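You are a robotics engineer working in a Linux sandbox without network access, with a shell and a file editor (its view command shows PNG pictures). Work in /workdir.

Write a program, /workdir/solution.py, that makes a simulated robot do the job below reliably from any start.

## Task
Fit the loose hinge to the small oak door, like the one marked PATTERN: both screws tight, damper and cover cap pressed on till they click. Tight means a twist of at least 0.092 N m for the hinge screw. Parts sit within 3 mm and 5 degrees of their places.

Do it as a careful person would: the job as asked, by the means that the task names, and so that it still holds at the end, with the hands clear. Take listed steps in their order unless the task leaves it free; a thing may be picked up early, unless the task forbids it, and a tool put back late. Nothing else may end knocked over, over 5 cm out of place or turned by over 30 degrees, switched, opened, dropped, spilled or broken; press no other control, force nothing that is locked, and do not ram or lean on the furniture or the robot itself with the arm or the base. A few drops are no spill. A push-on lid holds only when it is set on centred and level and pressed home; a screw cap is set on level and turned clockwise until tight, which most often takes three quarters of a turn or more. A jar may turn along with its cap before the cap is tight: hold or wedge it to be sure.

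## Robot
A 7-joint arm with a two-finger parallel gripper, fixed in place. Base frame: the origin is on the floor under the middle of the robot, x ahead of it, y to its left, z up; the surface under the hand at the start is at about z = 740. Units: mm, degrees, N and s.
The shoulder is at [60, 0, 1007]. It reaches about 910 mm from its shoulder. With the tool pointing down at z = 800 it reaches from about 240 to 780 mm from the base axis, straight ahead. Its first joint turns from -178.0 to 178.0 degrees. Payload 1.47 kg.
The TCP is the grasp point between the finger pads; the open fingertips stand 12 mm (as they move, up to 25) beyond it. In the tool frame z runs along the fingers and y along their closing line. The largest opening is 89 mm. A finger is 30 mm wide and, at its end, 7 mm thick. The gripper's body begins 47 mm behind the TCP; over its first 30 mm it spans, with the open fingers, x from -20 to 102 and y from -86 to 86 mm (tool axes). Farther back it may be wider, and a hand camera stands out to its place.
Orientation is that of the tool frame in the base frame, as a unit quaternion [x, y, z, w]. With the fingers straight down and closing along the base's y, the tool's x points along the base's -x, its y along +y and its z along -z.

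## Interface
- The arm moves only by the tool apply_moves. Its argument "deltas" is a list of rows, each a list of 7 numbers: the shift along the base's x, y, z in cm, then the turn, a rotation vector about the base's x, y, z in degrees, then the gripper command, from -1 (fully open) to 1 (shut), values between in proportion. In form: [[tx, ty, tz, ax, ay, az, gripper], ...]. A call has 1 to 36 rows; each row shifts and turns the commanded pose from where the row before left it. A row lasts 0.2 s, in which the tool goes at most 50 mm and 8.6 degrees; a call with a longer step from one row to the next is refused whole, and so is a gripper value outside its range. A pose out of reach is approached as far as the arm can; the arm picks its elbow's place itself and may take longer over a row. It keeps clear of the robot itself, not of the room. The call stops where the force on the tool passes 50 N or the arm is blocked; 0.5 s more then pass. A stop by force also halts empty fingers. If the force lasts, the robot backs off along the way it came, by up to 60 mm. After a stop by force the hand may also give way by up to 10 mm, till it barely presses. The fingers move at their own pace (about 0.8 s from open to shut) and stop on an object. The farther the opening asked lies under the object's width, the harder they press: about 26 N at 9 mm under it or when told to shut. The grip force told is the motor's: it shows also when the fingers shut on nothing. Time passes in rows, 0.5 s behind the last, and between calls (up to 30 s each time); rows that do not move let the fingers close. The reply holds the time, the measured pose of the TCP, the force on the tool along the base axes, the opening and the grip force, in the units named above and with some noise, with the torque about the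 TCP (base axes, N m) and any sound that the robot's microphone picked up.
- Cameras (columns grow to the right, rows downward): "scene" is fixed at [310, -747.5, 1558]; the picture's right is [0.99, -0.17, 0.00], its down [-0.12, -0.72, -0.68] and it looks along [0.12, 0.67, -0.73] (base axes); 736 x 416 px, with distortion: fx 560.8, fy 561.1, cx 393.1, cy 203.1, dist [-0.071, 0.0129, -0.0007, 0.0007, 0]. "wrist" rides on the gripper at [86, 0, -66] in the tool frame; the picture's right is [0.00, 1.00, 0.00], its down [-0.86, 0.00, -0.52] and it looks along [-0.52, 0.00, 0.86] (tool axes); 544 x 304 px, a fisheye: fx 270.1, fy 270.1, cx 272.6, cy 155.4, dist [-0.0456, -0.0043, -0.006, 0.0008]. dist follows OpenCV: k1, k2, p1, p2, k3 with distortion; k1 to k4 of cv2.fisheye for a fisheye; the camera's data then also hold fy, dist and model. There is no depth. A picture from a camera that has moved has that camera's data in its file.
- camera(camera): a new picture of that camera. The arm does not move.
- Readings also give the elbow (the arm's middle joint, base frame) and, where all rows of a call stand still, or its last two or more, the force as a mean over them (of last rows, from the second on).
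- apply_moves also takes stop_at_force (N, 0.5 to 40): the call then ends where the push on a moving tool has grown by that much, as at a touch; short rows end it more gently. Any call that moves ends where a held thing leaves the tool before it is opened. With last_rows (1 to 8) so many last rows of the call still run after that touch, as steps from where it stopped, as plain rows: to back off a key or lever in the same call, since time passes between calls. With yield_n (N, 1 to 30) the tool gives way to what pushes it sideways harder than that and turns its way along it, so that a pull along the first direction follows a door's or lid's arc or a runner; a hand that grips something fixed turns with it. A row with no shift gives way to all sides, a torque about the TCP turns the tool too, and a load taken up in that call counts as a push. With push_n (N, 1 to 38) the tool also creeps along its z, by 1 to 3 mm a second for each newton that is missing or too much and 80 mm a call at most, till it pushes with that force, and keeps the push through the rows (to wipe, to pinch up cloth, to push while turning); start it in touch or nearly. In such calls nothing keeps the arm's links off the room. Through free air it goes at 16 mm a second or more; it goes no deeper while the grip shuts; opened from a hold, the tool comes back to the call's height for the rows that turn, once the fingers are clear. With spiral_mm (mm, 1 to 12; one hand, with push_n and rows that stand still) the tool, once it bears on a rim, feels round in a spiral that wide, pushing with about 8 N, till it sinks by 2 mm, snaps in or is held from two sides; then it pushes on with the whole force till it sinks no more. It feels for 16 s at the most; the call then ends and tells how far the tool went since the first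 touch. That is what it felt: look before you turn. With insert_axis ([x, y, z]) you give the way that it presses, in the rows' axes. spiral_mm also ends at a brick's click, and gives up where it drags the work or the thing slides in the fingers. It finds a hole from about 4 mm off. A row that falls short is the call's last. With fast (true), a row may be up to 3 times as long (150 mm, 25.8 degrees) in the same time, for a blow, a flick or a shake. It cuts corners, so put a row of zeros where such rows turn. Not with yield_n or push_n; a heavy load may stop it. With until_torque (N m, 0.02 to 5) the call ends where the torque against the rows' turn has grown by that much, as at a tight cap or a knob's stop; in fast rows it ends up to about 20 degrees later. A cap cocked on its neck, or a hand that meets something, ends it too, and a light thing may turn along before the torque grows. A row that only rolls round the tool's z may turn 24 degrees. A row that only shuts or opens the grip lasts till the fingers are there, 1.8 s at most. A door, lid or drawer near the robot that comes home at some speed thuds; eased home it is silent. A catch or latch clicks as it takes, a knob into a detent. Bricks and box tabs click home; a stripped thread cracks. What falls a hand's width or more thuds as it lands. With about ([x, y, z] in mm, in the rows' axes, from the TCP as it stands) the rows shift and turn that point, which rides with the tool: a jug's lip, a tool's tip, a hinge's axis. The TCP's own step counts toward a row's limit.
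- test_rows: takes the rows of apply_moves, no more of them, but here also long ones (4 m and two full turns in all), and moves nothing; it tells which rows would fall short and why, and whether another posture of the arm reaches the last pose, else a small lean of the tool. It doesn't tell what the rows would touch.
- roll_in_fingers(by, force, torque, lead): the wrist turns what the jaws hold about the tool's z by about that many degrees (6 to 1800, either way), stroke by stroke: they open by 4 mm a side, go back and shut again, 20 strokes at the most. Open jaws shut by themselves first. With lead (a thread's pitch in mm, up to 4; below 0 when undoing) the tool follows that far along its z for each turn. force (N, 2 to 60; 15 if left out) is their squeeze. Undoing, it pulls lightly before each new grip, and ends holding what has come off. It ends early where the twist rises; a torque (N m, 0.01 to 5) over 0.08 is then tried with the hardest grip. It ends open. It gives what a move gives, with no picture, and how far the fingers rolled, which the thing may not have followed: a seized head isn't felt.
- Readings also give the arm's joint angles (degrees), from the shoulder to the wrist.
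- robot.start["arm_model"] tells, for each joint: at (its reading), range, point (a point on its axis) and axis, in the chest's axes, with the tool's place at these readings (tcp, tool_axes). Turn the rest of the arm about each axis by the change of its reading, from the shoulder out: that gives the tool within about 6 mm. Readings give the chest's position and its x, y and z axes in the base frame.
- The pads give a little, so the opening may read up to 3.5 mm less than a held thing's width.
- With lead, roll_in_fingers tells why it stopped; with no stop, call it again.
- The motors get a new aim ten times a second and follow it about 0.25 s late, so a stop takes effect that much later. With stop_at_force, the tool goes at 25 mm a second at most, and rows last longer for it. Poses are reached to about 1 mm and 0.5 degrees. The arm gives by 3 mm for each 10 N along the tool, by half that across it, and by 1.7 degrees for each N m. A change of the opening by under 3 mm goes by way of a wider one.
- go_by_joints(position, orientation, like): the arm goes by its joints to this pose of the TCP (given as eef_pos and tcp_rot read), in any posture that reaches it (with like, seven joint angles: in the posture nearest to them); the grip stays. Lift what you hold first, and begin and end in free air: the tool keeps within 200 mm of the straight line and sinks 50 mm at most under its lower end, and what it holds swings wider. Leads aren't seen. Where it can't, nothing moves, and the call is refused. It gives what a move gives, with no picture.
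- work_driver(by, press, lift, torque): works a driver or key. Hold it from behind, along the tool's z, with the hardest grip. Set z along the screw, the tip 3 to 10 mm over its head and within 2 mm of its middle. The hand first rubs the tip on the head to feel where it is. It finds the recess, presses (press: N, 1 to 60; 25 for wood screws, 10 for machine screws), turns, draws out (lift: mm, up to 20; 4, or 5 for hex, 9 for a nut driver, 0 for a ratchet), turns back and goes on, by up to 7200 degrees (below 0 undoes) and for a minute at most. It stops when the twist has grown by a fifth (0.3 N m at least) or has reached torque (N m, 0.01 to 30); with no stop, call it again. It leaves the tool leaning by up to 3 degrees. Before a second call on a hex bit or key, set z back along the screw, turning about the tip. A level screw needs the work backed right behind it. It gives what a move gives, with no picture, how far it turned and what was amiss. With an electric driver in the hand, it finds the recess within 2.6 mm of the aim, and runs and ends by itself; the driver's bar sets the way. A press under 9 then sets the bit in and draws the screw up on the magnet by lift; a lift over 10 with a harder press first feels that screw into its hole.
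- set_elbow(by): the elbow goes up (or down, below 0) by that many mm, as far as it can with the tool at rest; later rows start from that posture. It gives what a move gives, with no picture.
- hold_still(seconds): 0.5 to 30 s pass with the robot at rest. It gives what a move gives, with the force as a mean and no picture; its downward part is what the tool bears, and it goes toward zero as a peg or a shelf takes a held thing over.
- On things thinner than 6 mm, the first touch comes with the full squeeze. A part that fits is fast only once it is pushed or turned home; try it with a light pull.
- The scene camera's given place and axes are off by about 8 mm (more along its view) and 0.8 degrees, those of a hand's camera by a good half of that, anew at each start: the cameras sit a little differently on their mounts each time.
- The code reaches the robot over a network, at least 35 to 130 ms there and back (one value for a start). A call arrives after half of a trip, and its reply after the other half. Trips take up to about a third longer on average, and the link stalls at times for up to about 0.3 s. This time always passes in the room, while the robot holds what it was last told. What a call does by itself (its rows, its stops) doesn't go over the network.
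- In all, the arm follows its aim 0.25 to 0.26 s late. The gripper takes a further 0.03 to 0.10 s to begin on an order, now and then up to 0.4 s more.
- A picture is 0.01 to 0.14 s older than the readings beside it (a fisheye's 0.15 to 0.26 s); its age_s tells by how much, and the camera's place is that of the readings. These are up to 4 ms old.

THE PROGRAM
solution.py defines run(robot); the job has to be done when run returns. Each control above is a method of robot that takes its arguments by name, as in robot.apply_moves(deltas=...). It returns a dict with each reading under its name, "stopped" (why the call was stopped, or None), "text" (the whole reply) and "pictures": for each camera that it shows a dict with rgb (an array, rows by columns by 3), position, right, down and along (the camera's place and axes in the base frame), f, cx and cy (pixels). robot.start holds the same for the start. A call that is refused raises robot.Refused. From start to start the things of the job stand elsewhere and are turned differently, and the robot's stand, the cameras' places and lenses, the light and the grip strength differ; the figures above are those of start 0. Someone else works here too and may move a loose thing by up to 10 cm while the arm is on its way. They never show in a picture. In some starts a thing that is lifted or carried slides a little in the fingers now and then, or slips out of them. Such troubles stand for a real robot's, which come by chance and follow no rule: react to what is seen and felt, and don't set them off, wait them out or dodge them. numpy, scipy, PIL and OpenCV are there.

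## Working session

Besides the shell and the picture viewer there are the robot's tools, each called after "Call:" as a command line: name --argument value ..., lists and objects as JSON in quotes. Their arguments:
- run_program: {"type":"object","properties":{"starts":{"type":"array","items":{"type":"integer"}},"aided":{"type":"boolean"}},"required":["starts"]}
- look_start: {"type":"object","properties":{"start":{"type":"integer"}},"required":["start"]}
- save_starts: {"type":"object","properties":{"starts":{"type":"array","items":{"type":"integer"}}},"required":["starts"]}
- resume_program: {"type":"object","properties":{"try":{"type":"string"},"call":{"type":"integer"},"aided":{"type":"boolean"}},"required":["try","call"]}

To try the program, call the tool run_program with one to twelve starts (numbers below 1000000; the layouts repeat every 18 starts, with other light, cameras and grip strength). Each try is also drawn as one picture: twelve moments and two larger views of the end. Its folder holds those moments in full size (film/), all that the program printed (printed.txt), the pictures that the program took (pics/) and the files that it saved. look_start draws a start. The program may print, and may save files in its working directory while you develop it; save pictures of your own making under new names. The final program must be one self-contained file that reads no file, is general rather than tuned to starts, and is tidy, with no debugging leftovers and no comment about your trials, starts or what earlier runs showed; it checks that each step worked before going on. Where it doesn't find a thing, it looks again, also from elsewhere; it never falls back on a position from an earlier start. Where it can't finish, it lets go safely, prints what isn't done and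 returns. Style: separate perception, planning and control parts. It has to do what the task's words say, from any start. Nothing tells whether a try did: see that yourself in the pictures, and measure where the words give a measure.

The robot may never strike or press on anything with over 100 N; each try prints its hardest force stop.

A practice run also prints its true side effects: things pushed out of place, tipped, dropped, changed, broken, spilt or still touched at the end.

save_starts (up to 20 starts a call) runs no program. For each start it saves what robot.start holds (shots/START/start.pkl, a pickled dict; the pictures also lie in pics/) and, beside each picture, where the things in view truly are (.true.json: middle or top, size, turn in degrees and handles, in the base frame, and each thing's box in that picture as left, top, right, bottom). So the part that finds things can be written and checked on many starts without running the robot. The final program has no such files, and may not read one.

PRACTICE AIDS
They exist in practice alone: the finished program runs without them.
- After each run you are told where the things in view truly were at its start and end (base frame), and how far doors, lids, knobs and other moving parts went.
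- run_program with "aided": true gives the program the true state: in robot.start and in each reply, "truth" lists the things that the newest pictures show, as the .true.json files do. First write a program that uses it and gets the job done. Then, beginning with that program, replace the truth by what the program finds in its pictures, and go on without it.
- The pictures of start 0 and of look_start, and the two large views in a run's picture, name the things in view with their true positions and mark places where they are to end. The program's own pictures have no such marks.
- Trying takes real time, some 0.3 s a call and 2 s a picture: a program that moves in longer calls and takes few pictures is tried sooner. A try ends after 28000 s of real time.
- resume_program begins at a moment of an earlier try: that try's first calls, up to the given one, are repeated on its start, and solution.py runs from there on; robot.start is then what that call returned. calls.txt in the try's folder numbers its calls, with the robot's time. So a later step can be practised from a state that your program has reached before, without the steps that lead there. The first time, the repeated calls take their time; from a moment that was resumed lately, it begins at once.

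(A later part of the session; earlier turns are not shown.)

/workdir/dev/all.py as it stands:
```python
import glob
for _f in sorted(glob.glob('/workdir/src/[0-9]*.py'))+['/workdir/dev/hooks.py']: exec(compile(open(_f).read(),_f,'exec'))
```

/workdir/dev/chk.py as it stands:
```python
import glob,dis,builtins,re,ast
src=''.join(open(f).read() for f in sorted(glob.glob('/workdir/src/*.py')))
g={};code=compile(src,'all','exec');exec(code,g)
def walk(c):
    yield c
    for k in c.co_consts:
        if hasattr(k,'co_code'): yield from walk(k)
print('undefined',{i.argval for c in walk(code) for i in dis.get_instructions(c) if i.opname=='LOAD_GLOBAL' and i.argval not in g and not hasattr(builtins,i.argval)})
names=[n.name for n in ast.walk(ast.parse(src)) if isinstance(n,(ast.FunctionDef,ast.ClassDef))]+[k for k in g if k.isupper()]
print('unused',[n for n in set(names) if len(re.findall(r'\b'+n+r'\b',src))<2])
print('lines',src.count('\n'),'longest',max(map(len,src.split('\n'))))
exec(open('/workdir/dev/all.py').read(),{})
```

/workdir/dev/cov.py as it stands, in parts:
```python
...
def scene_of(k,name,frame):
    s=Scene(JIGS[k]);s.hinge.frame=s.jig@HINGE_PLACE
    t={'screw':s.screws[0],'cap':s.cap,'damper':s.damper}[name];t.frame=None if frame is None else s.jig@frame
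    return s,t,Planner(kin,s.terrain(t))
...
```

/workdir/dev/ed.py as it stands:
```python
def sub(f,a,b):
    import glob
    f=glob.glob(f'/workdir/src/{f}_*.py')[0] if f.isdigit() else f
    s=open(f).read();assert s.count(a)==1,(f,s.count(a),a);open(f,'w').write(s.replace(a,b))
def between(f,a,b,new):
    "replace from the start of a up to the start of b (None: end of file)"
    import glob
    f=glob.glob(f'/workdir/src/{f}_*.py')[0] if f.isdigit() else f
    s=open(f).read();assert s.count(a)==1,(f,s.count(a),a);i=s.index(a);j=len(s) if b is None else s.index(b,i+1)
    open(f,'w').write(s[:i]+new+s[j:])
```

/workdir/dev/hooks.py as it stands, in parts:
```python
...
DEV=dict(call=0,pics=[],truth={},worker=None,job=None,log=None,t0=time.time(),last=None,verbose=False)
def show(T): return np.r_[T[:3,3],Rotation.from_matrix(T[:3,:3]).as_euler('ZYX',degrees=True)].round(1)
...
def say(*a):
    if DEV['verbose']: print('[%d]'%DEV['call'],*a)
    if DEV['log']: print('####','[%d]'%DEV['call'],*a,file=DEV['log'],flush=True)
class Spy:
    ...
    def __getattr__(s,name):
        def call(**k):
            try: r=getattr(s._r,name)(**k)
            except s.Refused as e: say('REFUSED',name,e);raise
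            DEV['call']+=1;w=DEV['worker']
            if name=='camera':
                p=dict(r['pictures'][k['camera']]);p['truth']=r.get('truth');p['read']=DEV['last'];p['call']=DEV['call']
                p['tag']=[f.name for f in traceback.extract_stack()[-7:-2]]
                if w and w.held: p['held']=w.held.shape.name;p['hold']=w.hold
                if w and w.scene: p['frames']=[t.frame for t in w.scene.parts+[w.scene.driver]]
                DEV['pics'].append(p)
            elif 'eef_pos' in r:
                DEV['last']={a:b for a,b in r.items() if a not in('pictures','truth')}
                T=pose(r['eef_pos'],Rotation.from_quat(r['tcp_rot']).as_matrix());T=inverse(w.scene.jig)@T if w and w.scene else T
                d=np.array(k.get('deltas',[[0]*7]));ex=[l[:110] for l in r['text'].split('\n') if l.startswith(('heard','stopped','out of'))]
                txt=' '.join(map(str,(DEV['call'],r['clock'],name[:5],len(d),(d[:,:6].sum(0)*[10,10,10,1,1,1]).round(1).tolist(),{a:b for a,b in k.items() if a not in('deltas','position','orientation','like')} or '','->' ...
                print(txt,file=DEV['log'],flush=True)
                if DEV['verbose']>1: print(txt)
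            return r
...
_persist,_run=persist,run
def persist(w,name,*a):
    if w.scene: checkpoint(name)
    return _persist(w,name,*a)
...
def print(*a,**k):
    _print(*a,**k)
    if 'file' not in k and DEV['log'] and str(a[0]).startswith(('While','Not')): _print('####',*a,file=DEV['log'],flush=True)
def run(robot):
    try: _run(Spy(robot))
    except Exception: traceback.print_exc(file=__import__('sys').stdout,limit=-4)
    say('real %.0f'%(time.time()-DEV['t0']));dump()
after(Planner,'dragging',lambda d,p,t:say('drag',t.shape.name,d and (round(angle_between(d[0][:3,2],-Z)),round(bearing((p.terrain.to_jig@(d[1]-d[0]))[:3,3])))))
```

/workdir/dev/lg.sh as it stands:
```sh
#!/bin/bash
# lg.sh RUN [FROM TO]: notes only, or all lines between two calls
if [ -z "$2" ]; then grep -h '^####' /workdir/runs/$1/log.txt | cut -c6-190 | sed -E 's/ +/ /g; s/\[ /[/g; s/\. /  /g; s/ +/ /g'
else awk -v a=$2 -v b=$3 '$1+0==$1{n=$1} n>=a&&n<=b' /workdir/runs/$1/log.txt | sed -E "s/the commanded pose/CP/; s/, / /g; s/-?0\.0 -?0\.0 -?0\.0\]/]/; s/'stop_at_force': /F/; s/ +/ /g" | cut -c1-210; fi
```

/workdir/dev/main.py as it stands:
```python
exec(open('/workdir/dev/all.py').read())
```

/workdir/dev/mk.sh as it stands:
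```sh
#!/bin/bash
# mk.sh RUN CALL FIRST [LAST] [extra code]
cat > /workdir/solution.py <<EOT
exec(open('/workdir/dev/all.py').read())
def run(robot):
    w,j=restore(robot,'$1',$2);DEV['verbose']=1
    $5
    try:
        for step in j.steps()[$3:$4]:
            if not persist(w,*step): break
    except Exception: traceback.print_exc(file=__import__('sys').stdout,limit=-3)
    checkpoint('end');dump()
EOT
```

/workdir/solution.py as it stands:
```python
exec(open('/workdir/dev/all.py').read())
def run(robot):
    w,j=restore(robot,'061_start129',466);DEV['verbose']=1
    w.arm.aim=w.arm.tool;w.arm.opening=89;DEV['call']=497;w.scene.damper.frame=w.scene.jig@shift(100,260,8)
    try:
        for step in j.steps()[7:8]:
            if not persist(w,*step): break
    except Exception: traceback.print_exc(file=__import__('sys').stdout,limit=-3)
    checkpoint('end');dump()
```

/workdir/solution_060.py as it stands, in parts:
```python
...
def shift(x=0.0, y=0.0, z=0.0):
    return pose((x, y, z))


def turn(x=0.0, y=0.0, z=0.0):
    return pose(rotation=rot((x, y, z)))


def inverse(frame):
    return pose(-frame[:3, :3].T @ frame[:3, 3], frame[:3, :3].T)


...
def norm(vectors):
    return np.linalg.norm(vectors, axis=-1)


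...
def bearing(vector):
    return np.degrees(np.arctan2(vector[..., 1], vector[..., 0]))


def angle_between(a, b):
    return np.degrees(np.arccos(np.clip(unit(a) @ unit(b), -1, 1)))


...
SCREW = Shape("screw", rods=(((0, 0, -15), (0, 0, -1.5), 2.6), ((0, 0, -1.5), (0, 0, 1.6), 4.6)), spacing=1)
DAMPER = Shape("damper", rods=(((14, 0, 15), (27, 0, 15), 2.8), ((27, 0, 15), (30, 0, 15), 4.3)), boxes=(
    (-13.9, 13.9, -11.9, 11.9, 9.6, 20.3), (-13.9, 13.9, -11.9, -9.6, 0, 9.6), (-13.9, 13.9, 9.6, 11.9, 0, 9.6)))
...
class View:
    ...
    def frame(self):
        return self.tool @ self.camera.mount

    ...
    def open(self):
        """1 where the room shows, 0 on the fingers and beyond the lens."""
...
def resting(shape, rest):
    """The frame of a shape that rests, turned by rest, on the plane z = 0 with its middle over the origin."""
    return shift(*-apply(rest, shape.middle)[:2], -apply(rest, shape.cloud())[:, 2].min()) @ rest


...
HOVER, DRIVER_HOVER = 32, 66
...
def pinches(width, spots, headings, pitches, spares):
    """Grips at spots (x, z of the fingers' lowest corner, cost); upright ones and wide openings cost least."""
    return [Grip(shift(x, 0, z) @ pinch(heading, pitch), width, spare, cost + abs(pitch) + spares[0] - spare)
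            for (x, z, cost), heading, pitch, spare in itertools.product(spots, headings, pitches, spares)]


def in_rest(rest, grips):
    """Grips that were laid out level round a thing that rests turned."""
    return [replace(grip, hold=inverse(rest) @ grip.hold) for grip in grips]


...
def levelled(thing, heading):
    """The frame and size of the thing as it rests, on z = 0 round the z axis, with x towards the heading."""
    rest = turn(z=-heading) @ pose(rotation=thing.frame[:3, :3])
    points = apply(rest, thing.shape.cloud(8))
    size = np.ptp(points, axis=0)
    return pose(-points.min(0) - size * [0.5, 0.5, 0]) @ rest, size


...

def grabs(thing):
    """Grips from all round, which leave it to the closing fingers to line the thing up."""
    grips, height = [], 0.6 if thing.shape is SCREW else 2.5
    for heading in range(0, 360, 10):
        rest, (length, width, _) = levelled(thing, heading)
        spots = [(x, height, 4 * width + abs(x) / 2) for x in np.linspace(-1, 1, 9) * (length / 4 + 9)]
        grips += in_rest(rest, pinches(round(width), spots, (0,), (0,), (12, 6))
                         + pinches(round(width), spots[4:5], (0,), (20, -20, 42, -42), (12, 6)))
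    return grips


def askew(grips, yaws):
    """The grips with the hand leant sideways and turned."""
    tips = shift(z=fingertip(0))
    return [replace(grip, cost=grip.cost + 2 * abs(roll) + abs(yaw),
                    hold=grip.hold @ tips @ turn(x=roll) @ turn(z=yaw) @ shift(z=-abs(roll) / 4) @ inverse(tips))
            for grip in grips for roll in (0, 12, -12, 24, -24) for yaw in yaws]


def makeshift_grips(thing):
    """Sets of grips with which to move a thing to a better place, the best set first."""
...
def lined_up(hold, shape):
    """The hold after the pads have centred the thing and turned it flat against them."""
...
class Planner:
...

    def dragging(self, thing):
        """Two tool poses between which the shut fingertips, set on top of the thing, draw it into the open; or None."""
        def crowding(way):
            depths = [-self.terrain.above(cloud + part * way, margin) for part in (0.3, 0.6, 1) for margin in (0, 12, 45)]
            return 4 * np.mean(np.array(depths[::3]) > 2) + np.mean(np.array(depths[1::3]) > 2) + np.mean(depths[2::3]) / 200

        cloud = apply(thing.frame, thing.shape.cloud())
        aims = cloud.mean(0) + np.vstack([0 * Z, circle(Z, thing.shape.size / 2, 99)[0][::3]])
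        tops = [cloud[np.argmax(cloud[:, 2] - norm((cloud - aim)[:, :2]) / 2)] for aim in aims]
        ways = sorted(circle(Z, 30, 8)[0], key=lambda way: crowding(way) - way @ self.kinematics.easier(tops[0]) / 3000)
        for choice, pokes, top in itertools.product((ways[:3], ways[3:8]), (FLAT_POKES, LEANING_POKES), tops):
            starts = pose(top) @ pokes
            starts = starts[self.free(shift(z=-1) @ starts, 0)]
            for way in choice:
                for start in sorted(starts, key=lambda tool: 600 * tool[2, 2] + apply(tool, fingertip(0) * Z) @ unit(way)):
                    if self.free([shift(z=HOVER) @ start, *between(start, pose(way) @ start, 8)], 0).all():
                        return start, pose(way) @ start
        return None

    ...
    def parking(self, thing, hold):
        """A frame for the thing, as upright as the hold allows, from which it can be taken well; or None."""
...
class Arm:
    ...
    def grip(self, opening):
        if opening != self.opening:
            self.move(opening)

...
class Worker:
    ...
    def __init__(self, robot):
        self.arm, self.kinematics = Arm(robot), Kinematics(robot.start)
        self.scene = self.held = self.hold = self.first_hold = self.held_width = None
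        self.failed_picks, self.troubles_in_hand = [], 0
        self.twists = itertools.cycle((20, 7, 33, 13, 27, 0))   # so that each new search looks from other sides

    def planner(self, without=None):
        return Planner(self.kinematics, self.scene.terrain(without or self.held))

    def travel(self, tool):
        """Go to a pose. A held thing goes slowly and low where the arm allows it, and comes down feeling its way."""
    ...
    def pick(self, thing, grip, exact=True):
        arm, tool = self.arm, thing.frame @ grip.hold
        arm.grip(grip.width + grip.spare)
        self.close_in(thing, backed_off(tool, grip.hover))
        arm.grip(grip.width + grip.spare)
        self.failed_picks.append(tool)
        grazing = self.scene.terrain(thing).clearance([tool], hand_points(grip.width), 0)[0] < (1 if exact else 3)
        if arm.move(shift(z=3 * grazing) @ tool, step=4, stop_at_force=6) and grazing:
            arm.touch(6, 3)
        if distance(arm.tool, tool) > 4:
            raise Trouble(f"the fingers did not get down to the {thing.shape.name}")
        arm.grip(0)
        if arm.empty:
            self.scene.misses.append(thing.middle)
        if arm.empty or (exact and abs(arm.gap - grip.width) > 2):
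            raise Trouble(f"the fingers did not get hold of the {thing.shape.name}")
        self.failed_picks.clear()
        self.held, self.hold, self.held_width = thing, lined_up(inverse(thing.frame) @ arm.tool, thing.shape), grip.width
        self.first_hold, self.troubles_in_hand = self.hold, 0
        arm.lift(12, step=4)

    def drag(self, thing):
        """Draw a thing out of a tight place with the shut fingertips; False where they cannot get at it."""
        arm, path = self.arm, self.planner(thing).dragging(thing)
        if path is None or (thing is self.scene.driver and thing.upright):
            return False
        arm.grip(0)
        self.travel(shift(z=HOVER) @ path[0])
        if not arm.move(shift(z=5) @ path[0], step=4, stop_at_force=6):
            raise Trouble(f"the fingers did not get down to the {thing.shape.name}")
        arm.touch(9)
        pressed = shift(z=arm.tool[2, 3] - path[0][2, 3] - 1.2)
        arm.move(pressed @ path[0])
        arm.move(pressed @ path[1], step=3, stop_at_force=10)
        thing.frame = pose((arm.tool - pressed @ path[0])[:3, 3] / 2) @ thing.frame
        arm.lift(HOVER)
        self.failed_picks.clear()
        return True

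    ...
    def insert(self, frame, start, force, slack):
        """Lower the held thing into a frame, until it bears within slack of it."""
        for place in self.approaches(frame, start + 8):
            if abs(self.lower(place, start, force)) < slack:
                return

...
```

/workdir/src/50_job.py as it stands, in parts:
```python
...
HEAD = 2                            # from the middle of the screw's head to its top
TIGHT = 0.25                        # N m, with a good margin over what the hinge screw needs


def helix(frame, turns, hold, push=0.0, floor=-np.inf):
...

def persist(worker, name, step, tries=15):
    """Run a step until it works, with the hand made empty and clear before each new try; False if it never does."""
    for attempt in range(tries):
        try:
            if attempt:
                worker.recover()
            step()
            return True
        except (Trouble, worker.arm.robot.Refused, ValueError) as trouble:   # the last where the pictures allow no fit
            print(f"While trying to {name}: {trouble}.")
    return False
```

```bash
cd /workdir && cp solution_060.py solution.py && python3 - <<'E'
import sys;sys.path.insert(0,'dev')
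from ed import *
between('32','def grabs','def askew','''def grabs(thing):
    """Grips from all round, which leave it to the closing fingers to line the thing up."""
    grips = []
    for heading in range(0, 360, 10):
        rest, (length, width, height) = levelled(thing, heading)
        for z in (0.6,) if thing.shape is SCREW else (2.5, 0.55 * height):
            spots = [(x, z, 4 * width + abs(x) / 2 + z) for x in np.linspace(-1, 1, 9) * (length / 4 + 9)]
            grips += in_rest(rest, pinches(round(width), spots, (0,), (0,), (12, 6))
                             + pinches(round(width), spots[4:5], (0,), (20, -20, 42, -42), (12, 6)))
    return grips


''')
sub('33','def dragging(self, thing):','def dragging(self, thing, failed_ways):')
sub('33','''        for choice, pokes, top in''','''        ways.sort(key=lambda way: sum(angle_between(way, failed) < 25 for failed in failed_ways))
        for choice, pokes, top in''')
sub('41','''        arm, path = self.arm, self.planner(thing).dragging(thing)
''','''        failed_ways = [way for middle, way in self.drags if norm(middle - thing.middle) < 1.5]
        arm, path = self.arm, self.planner(thing).dragging(thing, failed_ways)
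''')
sub('41','''        arm.grip(0)
        self.travel(shift(z=HOVER) @ path[0])''','''        self.drags.append((thing.middle, (path[1] - path[0])[:3, 3]))
        arm.grip(0)
        self.travel(shift(z=HOVER) @ path[0])''')
sub('41','self.failed_picks, self.troubles_in_hand = [], 0','self.failed_picks, self.drags, self.troubles_in_hand = [], [], 0')
between('50','def persist','            if attempt:','''def persist(worker, name, step, tries=15):
    """Run a step until it works, with the hand made empty and clear before each new try; False if it never does."""
    deadline = worker.arm.reading["clock"] + PATIENCE
    for attempt in range(tries):
        if worker.arm.reading["clock"] > deadline:
            break
        try:
''')
sub('50','''what the hinge screw needs
''','''what the hinge screw needs
PATIENCE = 2000                     # s after which a step is not begun anew
''')
s=open('dev/hooks.py').read()
s=s.replace("lambda d,p,t:say('drag'","lambda d,p,t,*a:say('drag'").replace("DEV['call']+=1;w=DEV['worker']","DEV['call']+=1;w=DEV['worker']\n            if time.time()-DEV['t0']>DEV.get('limit',2700): raise KeyError('dev time limit')")
open('dev/hooks.py','w').write(s)
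E
python3 dev/chk.py; sed -n '/^def persist/,$p' src/50_job.py
cat > dev/t58.py <<'E'
exec(open('dev/cov.py').read().split("if __name__")[0])
f=shift(112.7,270.3,0)@turn(z=89)@resting(DAMPER,turn(y=35)@turn(x=-90))
s,t,p=scene_of(3,'damper',f)
for G in makeshift_grips(t):
    t0=time.time();g=next(p.grips(t,G),None)
    print(len(G),g and (show(inverse(s.jig)@t.frame@g.hold@turn(x=180)),g.width,g.spare,g.cost),time.time()-t0)
    if g: fr=p.parking(t,lined_up(g.hold,DAMPER));print(None if fr is None else show(inverse(s.jig)@fr),time.time()-t0)
F=[]
for i in range(6):
    d=p.dragging(t,F);F.append((d[1]-d[0])[:3,3]);print(round(angle_between(d[0][:3,2],-Z)),round(bearing((inverse(s.jig)@(d[1]-d[0]))[:3,3])))
E
timeout 200 python3 dev/t58.py
```

```text
undefined set()
unused []
lines 1939 longest 130
def persist(worker, name, step, tries=15):
    """Run a step until it works, with the hand made empty and clear before each new try; False if it never does."""
    deadline = worker.arm.reading["clock"] + PATIENCE
    for attempt in range(tries):
        if worker.arm.reading["clock"] > deadline:
            break
        try:
            if attempt:
                worker.recover()
            step()
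            return True
        except (Trouble, worker.arm.robot.Refused, ValueError) as trouble:   # the last where the pictures allow no fit
            print(f"While trying to {name}: {trouble}.")
    return False


4 None 0.023307323455810547
1872 (array([112.57, 283.36,  46.11, -89.97,   0.  ,  -0.  ]), 21, 12, np.float64(112.60287708085089)) 0.34705686569213867
[-53.74 333.73  11.9  139.97   0.   -90.  ] 0.584376335144043
4680 (array([112.57, 283.36,  46.11, -89.97,   0.  ,  -0.  ]), 21, 6, np.float64(118.60287708085089)) 0.7987544536590576
[-53.74 333.73  11.9  139.97   0.   -90.  ] 1.0324907302856445
0 90
0 121
0 59
0 153
0 27
0 -4
```

```bash
cd /workdir && dev/mk.sh 061_start129 466 7 8 "DEV['limit']=450;w.arm.aim=w.arm.tool;w.arm.opening=89;DEV['call']=497;w.scene.damper.frame=w.scene.jig@shift(100,260,8)"
```

```text
(no output)
```

Call:
resume_program --try "061_start129" --call 497 --aided true

```text
start 129: the program ran to its end; ended at 1070 s after 1 calls; force stops 0; side effects: none; picture: runs/063_start129/film.png
truly, at the start (base frame, mm): loose cup hinge middle [435.0, 267.0, 751.0], turned -104.0 degrees; hinge screw middle [642.0, 261.0, 748.0], turned -17.0 degrees; hinge screw middle [723.0, 194.0, 748.0], turned -67.0 degrees; clip-on damper middle [266.0, 617.0, 750.0], turned -149.0 degrees; hinge cover cap middle [566.0, 266.0, 746.0], turned 137.0 degrees
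truly, at the end (base frame, mm): loose cup hinge middle [675.0, 368.0, 776.0], turned -1.0 degrees; hinge screw middle [651.0, 411.0, 768.0], turned -83.0 degrees; hinge screw middle [699.0, 411.0, 768.0], turned -105.0 degrees; clip-on damper middle [404.0, 518.0, 756.0], turned -180.0 degrees; hinge cover cap middle [566.0, 266.0, 746.0], turned 137.0 degrees; orange cross screwdriver middle [804.0, 440.0, 833.0], turned 90.0 degrees; yellow plug middle [891.0, 412.0, 746.0], turned -86.0 degrees
[497] == press the damper on clock 1068.0 real 719
Traceback (most recent call last):
  File "/workdir/src/41_worker.py", line 28, in travel
    arm.swing(*route)
    ~~~~~~~~~^^^^^^^^
  File "/workdir/src/40_arm.py", line 81, in swing
    self._take(self.robot.go_by_joints(position=path[-1][:3, 3].tolist(), like=posture.tolist(),
               ~~~~~~~~~~~~~~~~~~~~~~~^^^^^^^^^^^^^^^^^^^^^^^^^^^^^^^^^^^^^^^^^^^^^^^^^^^^^^^^^^
  File "/workdir/dev/hooks.py", line 18, in call
    if time.time()-DEV['t0']>DEV.get('limit',2700): raise KeyError('dev time limit')
                                                    ^^^^^^^^^^^^^^^^^^^^^^^^^^^^^^^^
KeyError: 'dev time limit'
[498] == end clock 1068.0 real 720
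```

```bash
cd /workdir && dev/mk.sh 061_start129 466 7 8 "DEV['limit']=450;DEV['t0']=time.time();w.arm.aim=w.arm.tool;w.arm.opening=89;DEV['call']=497;w.scene.damper.frame=w.scene.jig@shift(100,260,8)"
```

```text
(no output)
```

Call:
resume_program --try "061_start129" --call 497 --aided true

```text
start 129: the program ran to its end; ended at 1290 s after 127 calls; force stops 0; side effects: none; picture: runs/064_start129/film.png
truly, at the start (base frame, mm): loose cup hinge middle [435.0, 267.0, 751.0], turned -104.0 degrees; hinge screw middle [642.0, 261.0, 748.0], turned -17.0 degrees; hinge screw middle [723.0, 194.0, 748.0], turned -67.0 degrees; clip-on damper middle [266.0, 617.0, 750.0], turned -149.0 degrees; hinge cover cap middle [566.0, 266.0, 746.0], turned 137.0 degrees
truly, at the end (base frame, mm): loose cup hinge middle [675.0, 368.0, 776.0], turned -1.0 degrees; hinge screw middle [651.0, 411.0, 768.0], turned -83.0 degrees; hinge screw middle [699.0, 411.0, 768.0], turned -105.0 degrees; clip-on damper middle [675.0, 382.0, 795.0], turned -1.0 degrees; hinge cover cap middle [566.0, 266.0, 746.0], turned 137.0 degrees; orange cross screwdriver middle [804.0, 440.0, 833.0], turned 90.0 degrees; yellow plug middle [891.0, 412.0, 746.0], turned -86.0 degrees; red plug middle [950.0, 413.0, 746.0], turned -45.0 degrees
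[497] == press the damper on clock 1068.0 real 0
[506] examine damper at [108. 260.  18.] 1.14 [92.2 33.5 92.2] mid [112.1 270.2  16.7] true [113.5 270.9  16.2] yaw 90 tilt 90
[518] cands damper
[548] cands damper 0.95 [112. 269.  12.] 0.56 [112. 270.  12.] 0.28 [-53. 150.  22.]
[557] examine damper at [112. 269.  12.] 1.40 [ 89.5  34.1 -88.1] mid [113.2 270.4  16.8] true [113.5 270.9  16.2] yaw 90 tilt 90
[557] grip damper None
[557] grip damper None
[557] grip damper (array([  2. , -32.4,  11.4, 145.9,   1.6, -88.5]), 21, 12, 114)
[561] shows damper True 0.78 mid [113.2 270.4  16.8] true [113.5 270.9  16.2] yaw 90 tilt 90
[567] lower damper 0.8 [-0.37 -0.72] 
[579] examine damper at [-66. 331.  13.] 1.52 [142.3   0.  -90. ] mid [-65.8 331.1  11.9] true [-65.5 330.9  12.2] yaw -136 tilt 90
[579] grip damper None
[579] grip damper (array([  8. , -19.2,  28.6,  90. , -55. ,  -0. ]), 44, 14, 35)
[583] shows damper True 0.95 mid [-65.8 331.1  11.9] true [-65.5 330.9  12.2] yaw -136 tilt 90
[589] lower damper 0.8 [-0.95  0.15] 
[601] examine damper at [-66. 330.  11.] 1.59 [140.6   0.    0. ] mid [-65.8 330.6  10.1] true [-65.5 330.9  10.2] yaw 50 tilt 0
[601] grip damper (array([ -1.2,   0. ,  30.2, 180. ,  10. ,   0. ]), 24, 16, 10)
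[605] shows damper True 0.85 mid [-65.8 330.6  10.1] true [-65.5 330.9  10.2] yaw 50 tilt 0
[611] shows damper True 0.79 mid [-22.1  -1.   79.5] true [-21.6  -1.1  80.2] yaw -91 tilt 0
[613] lower damper -0.1 [-0.22  0.2 ] snap
[623] shows damper True 0.83 mid [-23.1  -0.2  54.4] true [-22.6  -0.1  55.2] yaw -91 tilt 0
[624] == end clock 1290.3 real 183
```

```bash
cd /workdir && sed -i "s/^    try: _run(Spy(robot))/    DEV['t0']=time.time()\n    try: _run(Spy(robot))/" dev/hooks.py && python3 dev/chk.py && cp dev/main.py solution.py
```

```text
undefined set()
unused []
lines 1939 longest 130
```

Call:
run_program --starts '[137,138,139,140,141,142,143,144,146,147,148,154]' --aided true

```text
start 137: the program ran to its end; ended at 770 s after 395 calls; force stops 0; side effects: none; picture: runs/065_start137/film.png
truly, at the start (base frame, mm): loose cup hinge middle [641.0, 53.0, 762.0], turned 30.0 degrees; hinge screw middle [561.0, -466.0, 748.0], turned 83.0 degrees; hinge screw middle [451.0, -465.0, 748.0], turned 40.0 degrees; clip-on damper middle [394.0, -200.0, 750.0], turned 167.0 degrees; hinge cover cap middle [401.0, -108.0, 746.0], turned -116.0 degrees; orange cross screwdriver middle [639.0, -405.0, 833.0], turned 0.0 degrees
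truly, at the end (base frame, mm): loose cup hinge middle [568.0, -275.0, 776.0], turned -90.0 degrees; hinge screw middle [611.0, -299.0, 768.0], turned 37.0 degrees; hinge screw middle [611.0, -251.0, 768.0], turned 81.0 degrees; clip-on damper middle [582.0, -275.0, 795.0], turned -90.0 degrees; hinge cover cap middle [535.0, -275.0, 791.0], turned 90.0 degrees; orange cross screwdriver middle [639.0, -405.0, 833.0], turned 0.0 degrees
The hinge is fitted.

start 138: the program ran to its end; ended at 1072 s after 531 calls; force stops 0; side effects: none; picture: runs/065_start138/film.png
truly, at the start (base frame, mm): loose cup hinge middle [623.0, 222.0, 753.0], turned 28.0 degrees; hinge screw middle [397.0, -189.0, 748.0], turned 120.0 degrees; hinge screw middle [622.0, -306.0, 748.0], turned -173.0 degrees; clip-on damper middle [432.0, 8.0, 750.0], turned 148.0 degrees; hinge cover cap middle [756.0, 160.0, 746.0], turned 14.0 degrees; orange cross screwdriver middle [589.0, -255.0, 833.0], turned 0.0 degrees; yellow plug middle [562.0, -341.0, 746.0], turned -176.0 degrees; red plug middle [563.0, -400.0, 746.0], turned -135.0 degrees
truly, at the end (base frame, mm): loose cup hinge middle [518.0, -127.0, 776.0], turned -88.0 degrees; clip-on damper middle [532.0, -126.0, 795.0], turned -88.0 degrees; hinge cover cap middle [485.0, -128.0, 791.0], turned 92.0 degrees; orange cross screwdriver middle [590.0, -256.0, 833.0], turned 0.0 degrees; yellow plug middle [562.0, -341.0, 746.0], turned -176.0 degrees; red plug middle [563.0, -400.0, 746.0], turned -135.0 degrees
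The hinge is fitted.

start 139: the program ran to its end; ended at 232 s after 187 calls; force stops 0; side effects: flap hinge is still touched; picture: runs/065_start139/film.png
truly, at the start (base frame, mm): loose cup hinge middle [631.0, 17.0, 755.0], turned -38.0 degrees; hinge screw middle [454.0, -476.0, 748.0], turned -156.0 degrees; hinge screw middle [481.0, -176.0, 748.0], turned 174.0 degrees; clip-on damper middle [529.0, -11.0, 750.0], turned 73.0 degrees; hinge cover cap middle [417.0, -149.0, 746.0], turned -116.0 degrees; orange cross screwdriver middle [639.0, -455.0, 833.0], turned 0.0 degrees
truly, at the end (base frame, mm): loose cup hinge middle [556.0, -687.0, 1096.0], turned -46.0 degrees; hinge screw middle [454.0, -476.0, 748.0], turned -156.0 degrees; hinge screw middle [481.0, -176.0, 748.0], turned 174.0 degrees; clip-on damper middle [529.0, -11.0, 750.0], turned 73.0 degrees; hinge cover cap middle [417.0, -149.0, 746.0], turned -116.0 degrees; orange cross screwdriver middle [639.0, -455.0, 833.0], turned 0.0 degrees; red link lead middle [555.0, -712.0, 743.0]; red plug middle [616.0, -824.0, 746.0], turned 143.0 degrees
While trying to seat the hinge: the arm did not get there (out of reach).
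While trying to seat the hinge: the arm did not get there (out of reach).
While trying to seat the hinge: the arm did not get there (out of reach).
While trying to seat the hinge: the arm did not get there (out of reach).
While trying to seat the hinge: the arm did not get there (out of reach).
While trying to seat the hinge: the arm did not get there (out of reach).
While trying to seat the hinge: the arm did not get there (out of reach).
While trying to seat the hinge: the arm did not get there (out of reach).
While trying to seat the hinge: the arm did not get there (out of reach).
While trying to seat the hinge: the arm did not get there (out of reach).
While trying to seat the hinge: the arm did not get there (out of reach).
While trying to seat the hinge: the arm did not get there (out of reach).
While trying to seat the hinge: the arm did not get there (out of reach).
While trying to seat the hinge: the arm did not get there (out of reach).
While trying to seat the hinge: the arm did not get there (out of reach).
While trying to withdraw: the arm did not get there (out of reach).
While trying to withdraw: the arm did not get there (out of reach).
While trying to withdraw: the arm did not get there (out of reach).
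Not done: seat the hinge, set the first screw, set the second screw, square the hinge, tighten the screws, put the screwdriver back, check the fixed hinge, press the damper on, press the cover cap on.

start 140: the program ran to its end; ended at 924 s after 508 calls; force stops 0; side effects: none; picture: runs/065_start140/film.png
truly, at the start (base frame, mm): loose cup hinge middle [546.0, -472.0, 755.0], turned 169.0 degrees; clip-on damper middle [269.0, -419.0, 750.0], turned 9.0 degrees; hinge cover cap middle [200.0, -356.0, 746.0], turned -88.0 degrees; orange cross screwdriver middle [165.0, -738.0, 833.0], turned -45.0 degrees
truly, at the end (base frame, mm): loose cup hinge middle [208.0, -596.0, 776.0], turned -135.0 degrees; clip-on damper middle [217.0, -606.0, 795.0], turned -135.0 degrees; hinge cover cap middle [184.0, -572.0, 791.0], turned -135.0 degrees; orange cross screwdriver middle [165.0, -740.0, 833.0], turned -44.0 degrees
While trying to set the second screw: the screw is no longer where it was.
The hinge is fitted.

start 141: the program ran to its end; ended at 822 s after 423 calls; force stops 0; side effects: none; picture: runs/065_start141/film.png
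truly, at the start (base frame, mm): loose cup hinge middle [703.0, 130.0, 751.0], turned -116.0 degrees; hinge screw middle [603.0, -425.0, 748.0], turned 60.0 degrees; hinge screw middle [465.0, -314.0, 748.0], turned -111.0 degrees; clip-on damper middle [441.0, -60.0, 750.0], turned 106.0 degrees; hinge cover cap middle [660.0, 6.0, 746.0], turned 137.0 degrees
truly, at the end (base frame, mm): loose cup hinge middle [667.0, -288.0, 776.0], turned -45.0 degrees; hinge screw middle [714.0, -275.0, 768.0], turned 39.0 degrees; hinge screw middle [680.0, -241.0, 768.0], turned -53.0 degrees; clip-on damper middle [677.0, -278.0, 795.0], turned -45.0 degrees; hinge cover cap middle [644.0, -312.0, 791.0], turned -45.0 degrees
While trying to press the damper on: the damper is no longer where it was.
The hinge is fitted.

start 142: the program ran to its end; ended at 812 s after 393 calls; force stops 0; side effects: none; picture: runs/065_start142/film.png
truly, at the start (base frame, mm): loose cup hinge middle [404.0, 147.0, 751.0], turned -64.0 degrees; hinge screw middle [416.0, -209.0, 748.0], turned 72.0 degrees; hinge screw middle [746.0, -62.0, 748.0], turned -86.0 degrees; clip-on damper middle [517.0, 302.0, 750.0], turned 180.0 degrees; hinge cover cap middle [698.0, 357.0, 746.0], turned -85.0 degrees; orange cross screwdriver middle [589.0, -155.0, 833.0], turned 0.0 degrees
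truly, at the end (base frame, mm): loose cup hinge middle [518.0, -24.0, 776.0], turned -91.0 degrees; hinge screw middle [560.0, -49.0, 768.0], turned 29.0 degrees; clip-on damper middle [532.0, -25.0, 795.0], turned -91.0 degrees; hinge cover cap middle [485.0, -24.0, 791.0], turned -91.0 degrees; orange cross screwdriver middle [589.0, -155.0, 833.0], turned 0.0 degrees
The hinge is fitted.

start 143: the program ran to its end; ended at 787 s after 407 calls; force stops 0; side effects: none; picture: runs/065_start143/film.png
truly, at the start (base frame, mm): loose cup hinge middle [794.0, 131.0, 751.0], turned 122.0 degrees; hinge screw middle [435.0, -378.0, 748.0], turned -118.0 degrees; hinge screw middle [462.0, -380.0, 748.0], turned 162.0 degrees; clip-on damper middle [465.0, 101.0, 750.0], turned -150.0 degrees; hinge cover cap middle [509.0, 207.0, 746.0], turned -30.0 degrees; orange cross screwdriver middle [589.0, -305.0, 833.0], turned 0.0 degrees; yellow plug middle [562.0, -391.0, 746.0], turned -176.0 degrees
truly, at the end (base frame, mm): loose cup hinge middle [518.0, -175.0, 776.0], turned -90.0 degrees; hinge screw middle [560.0, -199.0, 768.0], turned 3.0 degrees; clip-on damper middle [532.0, -175.0, 795.0], turned -90.0 degrees; hinge cover cap middle [485.0, -175.0, 791.0], turned -90.0 degrees; orange cross screwdriver middle [591.0, -306.0, 833.0], turned 0.0 degrees; yellow plug middle [562.0, -391.0, 746.0], turned -176.0 degrees
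The hinge is fitted.

start 144: the program ran to its end; ended at 848 s after 434 calls; force stops 0; side effects: none; picture: runs/065_start144/film.png
truly, at the start (base frame, mm): loose cup hinge middle [778.0, 46.0, 752.0], turned 144.0 degrees; hinge screw middle [442.0, -249.0, 748.0], turned -101.0 degrees; hinge screw middle [452.0, -327.0, 748.0], turned 121.0 degrees; clip-on damper middle [378.0, -204.0, 750.0], turned 170.0 degrees; hinge cover cap middle [430.0, -141.0, 746.0], turned 5.0 degrees; orange cross screwdriver middle [639.0, -455.0, 833.0], turned 0.0 degrees
truly, at the end (base frame, mm): loose cup hinge middle [568.0, -326.0, 776.0], turned -90.0 degrees; hinge screw middle [611.0, -349.0, 768.0], turned -149.0 degrees; hinge screw middle [611.0, -301.0, 768.0], turned 142.0 degrees; clip-on damper middle [582.0, -326.0, 795.0], turned -90.0 degrees; hinge cover cap middle [535.0, -326.0, 791.0], turned -90.0 degrees; orange cross screwdriver middle [639.0, -455.0, 833.0], turned 0.0 degrees
The hinge is fitted.

start 146: the program ran to its end; ended at 893 s after 456 calls; force stops 0; side effects: none; picture: runs/065_start146/film.png
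truly, at the start (base frame, mm): loose cup hinge middle [690.0, 367.0, 762.0], turned -65.0 degrees; clip-on damper middle [480.0, 366.0, 750.0], turned -15.0 degrees; hinge cover cap middle [556.0, 391.0, 746.0], turned -169.0 degrees
truly, at the end (base frame, mm): loose cup hinge middle [568.0, 25.0, 776.0], turned -90.0 degrees; clip-on damper middle [582.0, 25.0, 795.0], turned -90.0 degrees; hinge cover cap middle [535.0, 25.0, 791.0], turned 90.0 degrees
The hinge is fitted.

start 147: the program ran to its end; ended at 918 s after 448 calls; force stops 0; side effects: none; picture: runs/065_start147/film.png
truly, at the start (base frame, mm): loose cup hinge middle [435.0, 267.0, 751.0], turned -104.0 degrees; hinge screw middle [642.0, 261.0, 748.0], turned -17.0 degrees; hinge screw middle [723.0, 194.0, 748.0], turned -67.0 degrees; clip-on damper middle [266.0, 617.0, 750.0], turned -149.0 degrees; hinge cover cap middle [566.0, 266.0, 746.0], turned 137.0 degrees
truly, at the end (base frame, mm): loose cup hinge middle [675.0, 368.0, 776.0], turned 0.0 degrees; clip-on damper middle [675.0, 382.0, 795.0], turned 0.0 degrees; hinge cover cap middle [675.0, 335.0, 791.0], turned -180.0 degrees
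While trying to seat the hinge: it slipped out of the fingers.
The hinge is fitted.

start 148: the program ran to its end; ended at 849 s after 433 calls; force stops 0; side effects: none; picture: runs/065_start148/film.png
truly, at the start (base frame, mm): loose cup hinge middle [569.0, -128.0, 754.0], turned -9.0 degrees; hinge screw middle [455.0, -589.0, 748.0], turned -38.0 degrees; clip-on damper middle [471.0, -433.0, 750.0], turned 8.0 degrees; hinge cover cap middle [473.0, -306.0, 746.0], turned -176.0 degrees
truly, at the end (base frame, mm): loose cup hinge middle [568.0, -375.0, 776.0], turned -90.0 degrees; clip-on damper middle [582.0, -375.0, 795.0], turned -90.0 degrees; hinge cover cap middle [535.0, -375.0, 791.0], turned 90.0 degrees
The hinge is fitted.

start 154: the program ran to its end; ended at 1002 s after 555 calls; force stops 0; side effects: none; picture: runs/065_start154/film.png
truly, at the start (base frame, mm): loose cup hinge middle [352.0, -51.0, 751.0], turned -33.0 degrees; hinge screw middle [637.0, -317.0, 748.0], turned -38.0 degrees; clip-on damper middle [417.0, 163.0, 750.0], turned -32.0 degrees; hinge cover cap middle [486.0, 184.0, 746.0], turned -177.0 degrees; orange cross screwdriver middle [589.0, -305.0, 833.0], turned 0.0 degrees
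truly, at the end (base frame, mm): loose cup hinge middle [518.0, -175.0, 776.0], turned -90.0 degrees; clip-on damper middle [532.0, -175.0, 795.0], turned -90.0 degrees; hinge cover cap middle [485.0, -176.0, 791.0], turned -90.0 degrees; orange cross screwdriver middle [590.0, -305.0, 833.0], turned 0.0 degrees
While trying to set the first screw: the screw is no longer where it was.
While trying to set the second screw: the fingers did not get down to the screw.
The hinge is fitted.
```

```bash
cd /workdir && cp solution_060.py solution.py; dev/lg.sh 065_start139 50 90 | cut -c1-240; dev/lg.sh 065_start139 180 190 | cut -c1-240
```

```text
50 75.1 apply 1 [0.0 0.0 0.0 ] -> [44.9 289.0 154.0] hd -42 F [0.23 -0.14 -0.35] Mz -0.02 gap 88.9 q [-8 24 0 99 14 54 27] 
52 76.4 go_by 1 [0 0 0 0 0 0] -> [56.0 344.3 232.6] hd 2 F [0.5 -0.4 0.3] Mz 0.01 gap 88.9 q [1 16 1 100 0 51 0] 
53 77.2 apply 1 [0.0 0.0 0.0 ] -> [56.0 344.1 232.4] hd 2 F [-0.03 0.16 -0.29] Mz 0.02 gap 88.9 q [1 16 1 100 0 51 0] 
#### [54] examine hinge at [ 27. 343. 15.] 1.04 [ 59.2 -12.4 -32.3] mid [ 27.2 343.1 15. ] true [ 26.4 342.2 15.3] yaw -38 tilt 36
55 80.0 go_by 1 [0 0 0 0 0 0] -> [88.8 344.8 167.2] hd 2 F [0.2 0.3 -0.4] Mz 0.03 gap 88.9 q [1 40 1 69 0 76 0] 
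56 80.8 apply 1 [0.0 0.0 0.0 ] -> [88.6 344.6 167.2] hd 2 F [-0.3 0.01 0.33] Mz -0.02 gap 88.9 q [1 40 1 69 0 75 0] 
58 84.0 go_by 1 [0 0 0 0 0 0] -> [-107.8 392.9 269.0] hd 127 F [-0.4 -0.7 -0.1] Mz -0.01 gap 88.9 q [6 -18 0 133 10 50 -126] 
59 84.8 apply 1 [0.0 0.0 0.0 ] -> [-107.5 392.9 269.0] hd 127 F [0.17 0.41 0.06] Mz 0.02 gap 88.9 q [6 -18 0 133 10 50 -126] 
61 88.6 go_by 1 [0 0 0 0 0 0] -> [48.6 281.8 165.4] hd -42 F [-0.4 0.1 0.6] Mz 0.01 gap 88.9 q [-7 24 -1 96 14 56 26] 
62 89.4 apply 1 [0.0 0.0 0.0 ] -> [48.7 282.4 165.9] hd -41 F [0.3 -0.27 0.21] Mz 0.01 gap 88.9 q [-7 24 -1 96 14 56 26] 
64 90.7 go_by 1 [0 0 0 0 0 0] -> [38.6 343.0 179.2] hd 2 F [0.4 0.0 -0.6] Mz 0.0 gap 88.9 q [-1 15 3 110 -1 42 1] 
65 91.5 apply 1 [0.0 0.0 0.0 ] -> [38.3 343.7 178.4] hd 2 F [0.04 -0.14 -0.06] Mz 0.02 gap 88.9 q [-1 16 3 110 -1 42 1] 
#### [66] cands hinge 1.25 [ 27. 343. 14.] 0.82 [ 11. -82. 18.] 0.50 [-15. 220. 65.]
67 96.0 go_by 1 [0 0 0 0 0 0] -> [79.6 345.2 155.1] hd 2 F [0.2 0.7 0.3] Mz -0.02 gap 88.9 q [2 38 0 74 0 73 0] 
68 96.7 apply 1 [0.0 0.0 0.0 ] -> [79.6 345.2 155.2] hd 2 F [0.19 -0.08 -0.04] Mz 0.0 gap 88.9 q [2 38 0 74 0 72 0] 
70 98.2 go_by 1 [0 0 0 0 0 0] -> [44.4 289.3 153.8] hd -41 F [0.3 0.4 0.2] Mz -0.01 gap 88.9 q [-8 24 1 99 14 54 26] 
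71 99.0 apply 1 [0.0 0.0 0.0 ] -> [44.4 289.4 153.3] hd -41 F [-0.27 0.28 -0.28] Mz 0.0 gap 88.9 q [-8 24 1 99 14 54 26] 
73 100.5 go_by 1 [0 0 0 0 0 0] -> [55.9 344.7 231.3] hd 2 F [0.9 -0.9 -0.1] Mz 0.0 gap 88.9 q [2 16 0 100 0 51 0] 
74 101.2 apply 1 [0.0 0.0 0.0 ] -> [55.9 344.6 231.3] hd 2 F [0.18 0.18 -0.11] Mz 0.02 gap 88.9 q [2 16 0 100 0 51 0] 
#### [75] examine hinge at [ 27. 343. 14.] 1.09 [ 59.2 -12.4 -32.4] mid [ 27.6 343.1 15.6] true [ 26.4 342.2 15.3] yaw -38 tilt 36
76 104.3 go_by 1 [0 0 0 0 0 0] -> [27.2 -37.9 98.2] hd -28 F [0.0 -0.3 -0.5] Mz -0.01 gap 88.9 q [-21 44 -4 81 -36 53 26] 
77 105.1 apply 1 [0.0 0.0 0.0 ] -> [28.2 -37.1 98.5] hd -28 F [-0.13 0.01 0.26] Mz -0.03 gap 88.9 q [-21 44 -4 81 -36 53 26] 
79 106.3 apply 2 [0.0 0.0 75.0 ] -> [28.3 -36.9 173.6] hd -28 F [-0.1 -0.2 0.4] Mz -0.05 gap 88.9 q [-21 38 -4 78 -34 60 21] 
80 108.4 go_by 1 [0 0 0 0 0 0] -> [-26.5 -111.9 174.2] hd -45 F [-0.4 1.0 0.6] Mz 0.02 gap 88.9 q [-52 38 4 78 34 60 -20] 
81 109.5 apply 2 [0.0 0.0 -75.0 ] -> [-26.0 -111.6 98.7] hd -45 F [0.6 0.7 -0.3] Mz 0.0 gap 88.9 q [-52 44 5 81 36 53 -26] 
82 110.3 apply 1 [0.0 0.0 0.0 ] -> [-26.1 -111.3 98.4] hd -45 F [-0.3 -0.25 0.13] Mz 0.01 gap 88.9 q [-52 44 5 81 36 53 -26] 
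84 111.3 apply 1 [0.0 0.0 25.0 ] -> [-27.8 -112.5 122.8] hd -45 F [0.6 -0.2 0.5] Mz -0.01 gap 88.9 q [-52 42 4 80 36 55 -24] 
85 112.9 go_by 1 [0 0 0 0 0 0] -> [-21.1 -57.9 123.5] hd -36 F [0.4 -0.1 -0.6] Mz -0.04 gap 88.9 q [-36 26 0 114 0 9 0] 
86 113.7 apply 1 [0.0 0.0 -20.3 ] -> [-21.1 -57.4 103.2] hd -36 F [0.8 0.1 0.3] Mz -0.03 gap 88.9 q [-36 28 0 114 1 6 0] 
87 114.4 apply 1 [0.0 0.0 0.0 ] -> [-21.3 -57.4 103.3] hd -36 F [0.08 0.14 -0.03] Mz 0.01 gap 88.9 q [-36 28 0 114 1 6 0] 
#### [88] examine hinge at [ 11. -82. 18.] none true [ 26.4 342.2 15.3] yaw -38 tilt 36
89 117.5 go_by 1 [0 0 0 0 0 0] -> [91.9 126.7 226.3] hd 0 F [0.1 -0.6 0.0] Mz -0.01 gap 88.9 q [-11 39 0 64 -17 75 -8] 
90 118.2 apply 1 [0.0 0.0 0.0 ] -> [91.8 126.4 226.3] hd 0 F [0.02 -0.05 0.02] Mz 0.0 gap 88.9 q [-12 39 0 64 -17 75 -8] 
180 227.0 apply 3 [0.0 0.0 0.0 ] -> [-64.8 -337.7 359.4] hd 30 F [-0.19 -0.06 -0.7] Mz -0.01 gap 18.4 q [-35 70 -96 32 -89 -36 78] 
181 227.8 apply 2 [0.0 0.0 15.0 ] -> [-64.8 -337.2 361.2] hd 30 F [-1.3 -0.4 -0.8] Mz -0.02 gap 18.4 q [-35 70 -96 32 -90 -36 79] ['out of reach approached as far as the arm can: row 1 (row 1: the arm is stretc
#### While trying to withdraw: the arm did not get there (out of reach).
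182 228.9 apply 3 [0.0 0.0 0.0 ] -> [-64.6 -337.2 360.9] hd 30 F [0.03 0.03 -0.57] Mz -0.02 gap 18.4 q [-35 70 -96 32 -90 -36 79] 
183 229.7 apply 2 [0.0 0.0 15.0 ] -> [-65.3 -336.9 363.0] hd 30 F [-0.7 -0.6 -0.9] Mz 0.0 gap 18.4 q [-36 70 -96 31 -90 -36 80] ['out of reach approached as far as the arm can: row 1 (row 1: the arm is stretche
#### While trying to withdraw: the arm did not get there (out of reach).
184 230.8 apply 3 [0.0 0.0 0.0 ] -> [-65.3 -336.9 362.8] hd 30 F [0.06 0.08 -0.61] Mz -0.02 gap 18.4 q [-36 70 -96 31 -90 -36 80] 
185 231.6 apply 2 [0.0 0.0 15.0 ] -> [-66.5 -335.9 365.8] hd 30 F [-0.9 -0.1 -0.7] Mz -0.02 gap 18.4 q [-36 69 -96 30 -90 -37 80] ['out of reach approached as far as the arm can: row 1 (row 1: the arm is stretc
#### While trying to withdraw: the arm did not get there (out of reach).
#### Not done: seat the hinge set the first screw set the second screw square the hinge tighten the screws put the screwdriver back check the fixed hinge press the damper on press the cover cap on.
#### [185] real 402
```

```bash
cd /workdir && grep '####' runs/065_start138/log.txt | sed -n '/set the second/,/press the damper/p' | cut -c6-170 | head -70
```

```text
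[142] == set the second screw clock 267.6 real 377
[158] examine screw at [  67. -181.    8.] 2.03 [0. 0. 0.] mid [  67.3 -180.9    8.3] true [  68.2 -181.1    7.7] yaw -173 tilt 0
[158] grip screw (array([   0.4,    1.4,   20.7, -105. ,   10. ,    0. ]), 9, 7, 15)
[164] shows screw True 0.61 mid [  67.3 -180.9    8.3] true [  68.2 -181.1    7.7] yaw -173 tilt 0
[171] shows screw True 0.45 mid [  6.8 -24.5  51.8] true [  7.1 -25.1  51.7] yaw 66 tilt 4
[173] lower screw 2.6 [ 0.08 -0.11] 
[175] lower screw 0.4 [-0.36  0.21] 
[178] bites True
[181] finger pitch 0 stroke 112
[199] proud 3.6
[206] proud 1.9
[206] == square the hinge clock 423.5 real 530
[219] examine hinge at [-35.   0.  37.] 1.81 [0.  0.1 0.7] mid [-35.1  -0.4  36.6] true [-35.9  -0.1  35.7] yaw -90 tilt 0
[220] == tighten the screws clock 439.7 real 548
[229] examine screwdriver at [  36. -130.   93.] 1.49 [22.7 -0.6 -0.3] mid [  34.7 -130.    93. ] true [  35.1 -130.1   92.7] yaw 0 tilt 1
[229] grip screwdriver (array([  0.,   0., 140., -45.,   0.,  -0.]), 27, 18, 0)
[234] shows screwdriver True 0.69 mid [  34.7 -130.    93. ] true [  35.1 -130.1   92.7] yaw 0 tilt 1
[242] shows screwdriver True 0.59 mid [  6.2  23.4 134.7] true [  7.   23.9 129.7] yaw 56 tilt 0
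[244] lower screwdriver 8.6 [-0.   -0.36] 
[246] lower screwdriver 8.5 [-0.14 -0.35] 
[248] lower screwdriver 8.6 [-0.05 -0.36] 
[250] lower screwdriver 8.5 [-0.45  1.07] 
[252] lower screwdriver 8.3 [-1.35 -0.68] 
[256] hold screwdriver change [-0.2  0.1 -5.1  0.   0.   0. ] mid [ 54.2  69.7 137.5] true [ 55.   69.9 136.7] yaw 56 tilt 0
[260] lower screwdriver 3.0 [-0.24 -0.2 ] 
[264] lower screwdriver 1.8 [-0.12 -0.08] 
[268] lower screwdriver 1.4 [-0.07 -0.26] 
[272] lower screwdriver 0.9 [ 0.36 -0.58] 
[276] lower screwdriver 3.7 [-0.36  0.19] 
[280] lower screwdriver 6.7 [ 0.28 -0.58] 
[283] lower screwdriver 6.8 [ 0.41 -0.75] 
[286] lower screwdriver 6.8 [0.33 0.16] 
[289] lower screwdriver 7.8 [-0.37 -0.95] 
[292] lower screwdriver 6.8 [0.2  0.99] 
[295] lower screwdriver 6.9 [-0.31  0.48] 
[298] lower screwdriver 6.9 [ 0.3  -0.96] 
[301] lower screwdriver 6.9 [0.51 1.31] 
[304] lower screwdriver 7.1 [-1.23 -0.92] 
[307] lower screwdriver 8.0 [ 1.21 -0.64] 
[309] lower screwdriver 7.7 [-1.36  1.68] 
[312] lower screwdriver 9.8 [-0.67  0.42] 
[314] lower screwdriver 9.2 [1.63 1.23] 
[316] lower screwdriver 9.4 [-0.29 -1.86] 
[318] lower screwdriver 6.5 [-0.67 -0.03] 
[321] lower screwdriver 5.2 [ 0.17 -1.02] 
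[325] lower screwdriver 4.4 [0.68 0.26] 
[329] lower screwdriver 4.4 [1.01 0.16] 
[333] lower screwdriver 4.1 [-0.08 -0.26] 
[337] lower screwdriver 4.1 [ 0.29 -0.68] 
[341] lower screwdriver 3.9 [ 0.89 -0.27] 
[345] lower screwdriver 1.7 [0.17 0.97] 
[349] lower screwdriver 1.6 [ 0.97 -1.32] 
[353] lower screwdriver 1.7 [ 0.75 -0.55] 
[357] lower screwdriver 5.7 [ 1.23 -0.59] 
[361] lower screwdriver 7.5 [0.78 0.13] 
[364] lower screwdriver 5.6 [0.64 0.5 ] 
[368] lower screwdriver 7.9 [-0.53  0.24] 
[371] lower screwdriver 5.8 [0.92 0.77] 
[375] lower screwdriver 7.7 [0.06 0.67] 
[378] lower screwdriver 5.8 [1.74 0.45] 
[382] lower screwdriver 7.3 [ 0.82 -0.65] 
[386] hold screwdriver change [-14.4  14.6 -13.6   0.4   6.3   6.4] mid [ 49.3  65.7 133. ] true [ 50.   65.9 132.7] yaw 57 tilt 9
[390] lower screwdriver 0.0 [-0.15 -1.02] 
[394] lower screwdriver -0.5 [ 0.16 -1.26] 
[396] tight
[399] shows screwdriver True 0.61 mid [  6.1 -24.3 134.7] true [  6.1 -24.1 134.7] yaw 51 tilt 1
[401] lower screwdriver 3.1 [ 0.3  -1.14] 
[405] lower screwdriver 1.9 [ 0.27 -1.28] 
[409] lower screwdriver 1.3 [ 0.49 -1.5 ] 
[413] lower screwdriver 1.9 [ 0.66 -1.5 ] 
```

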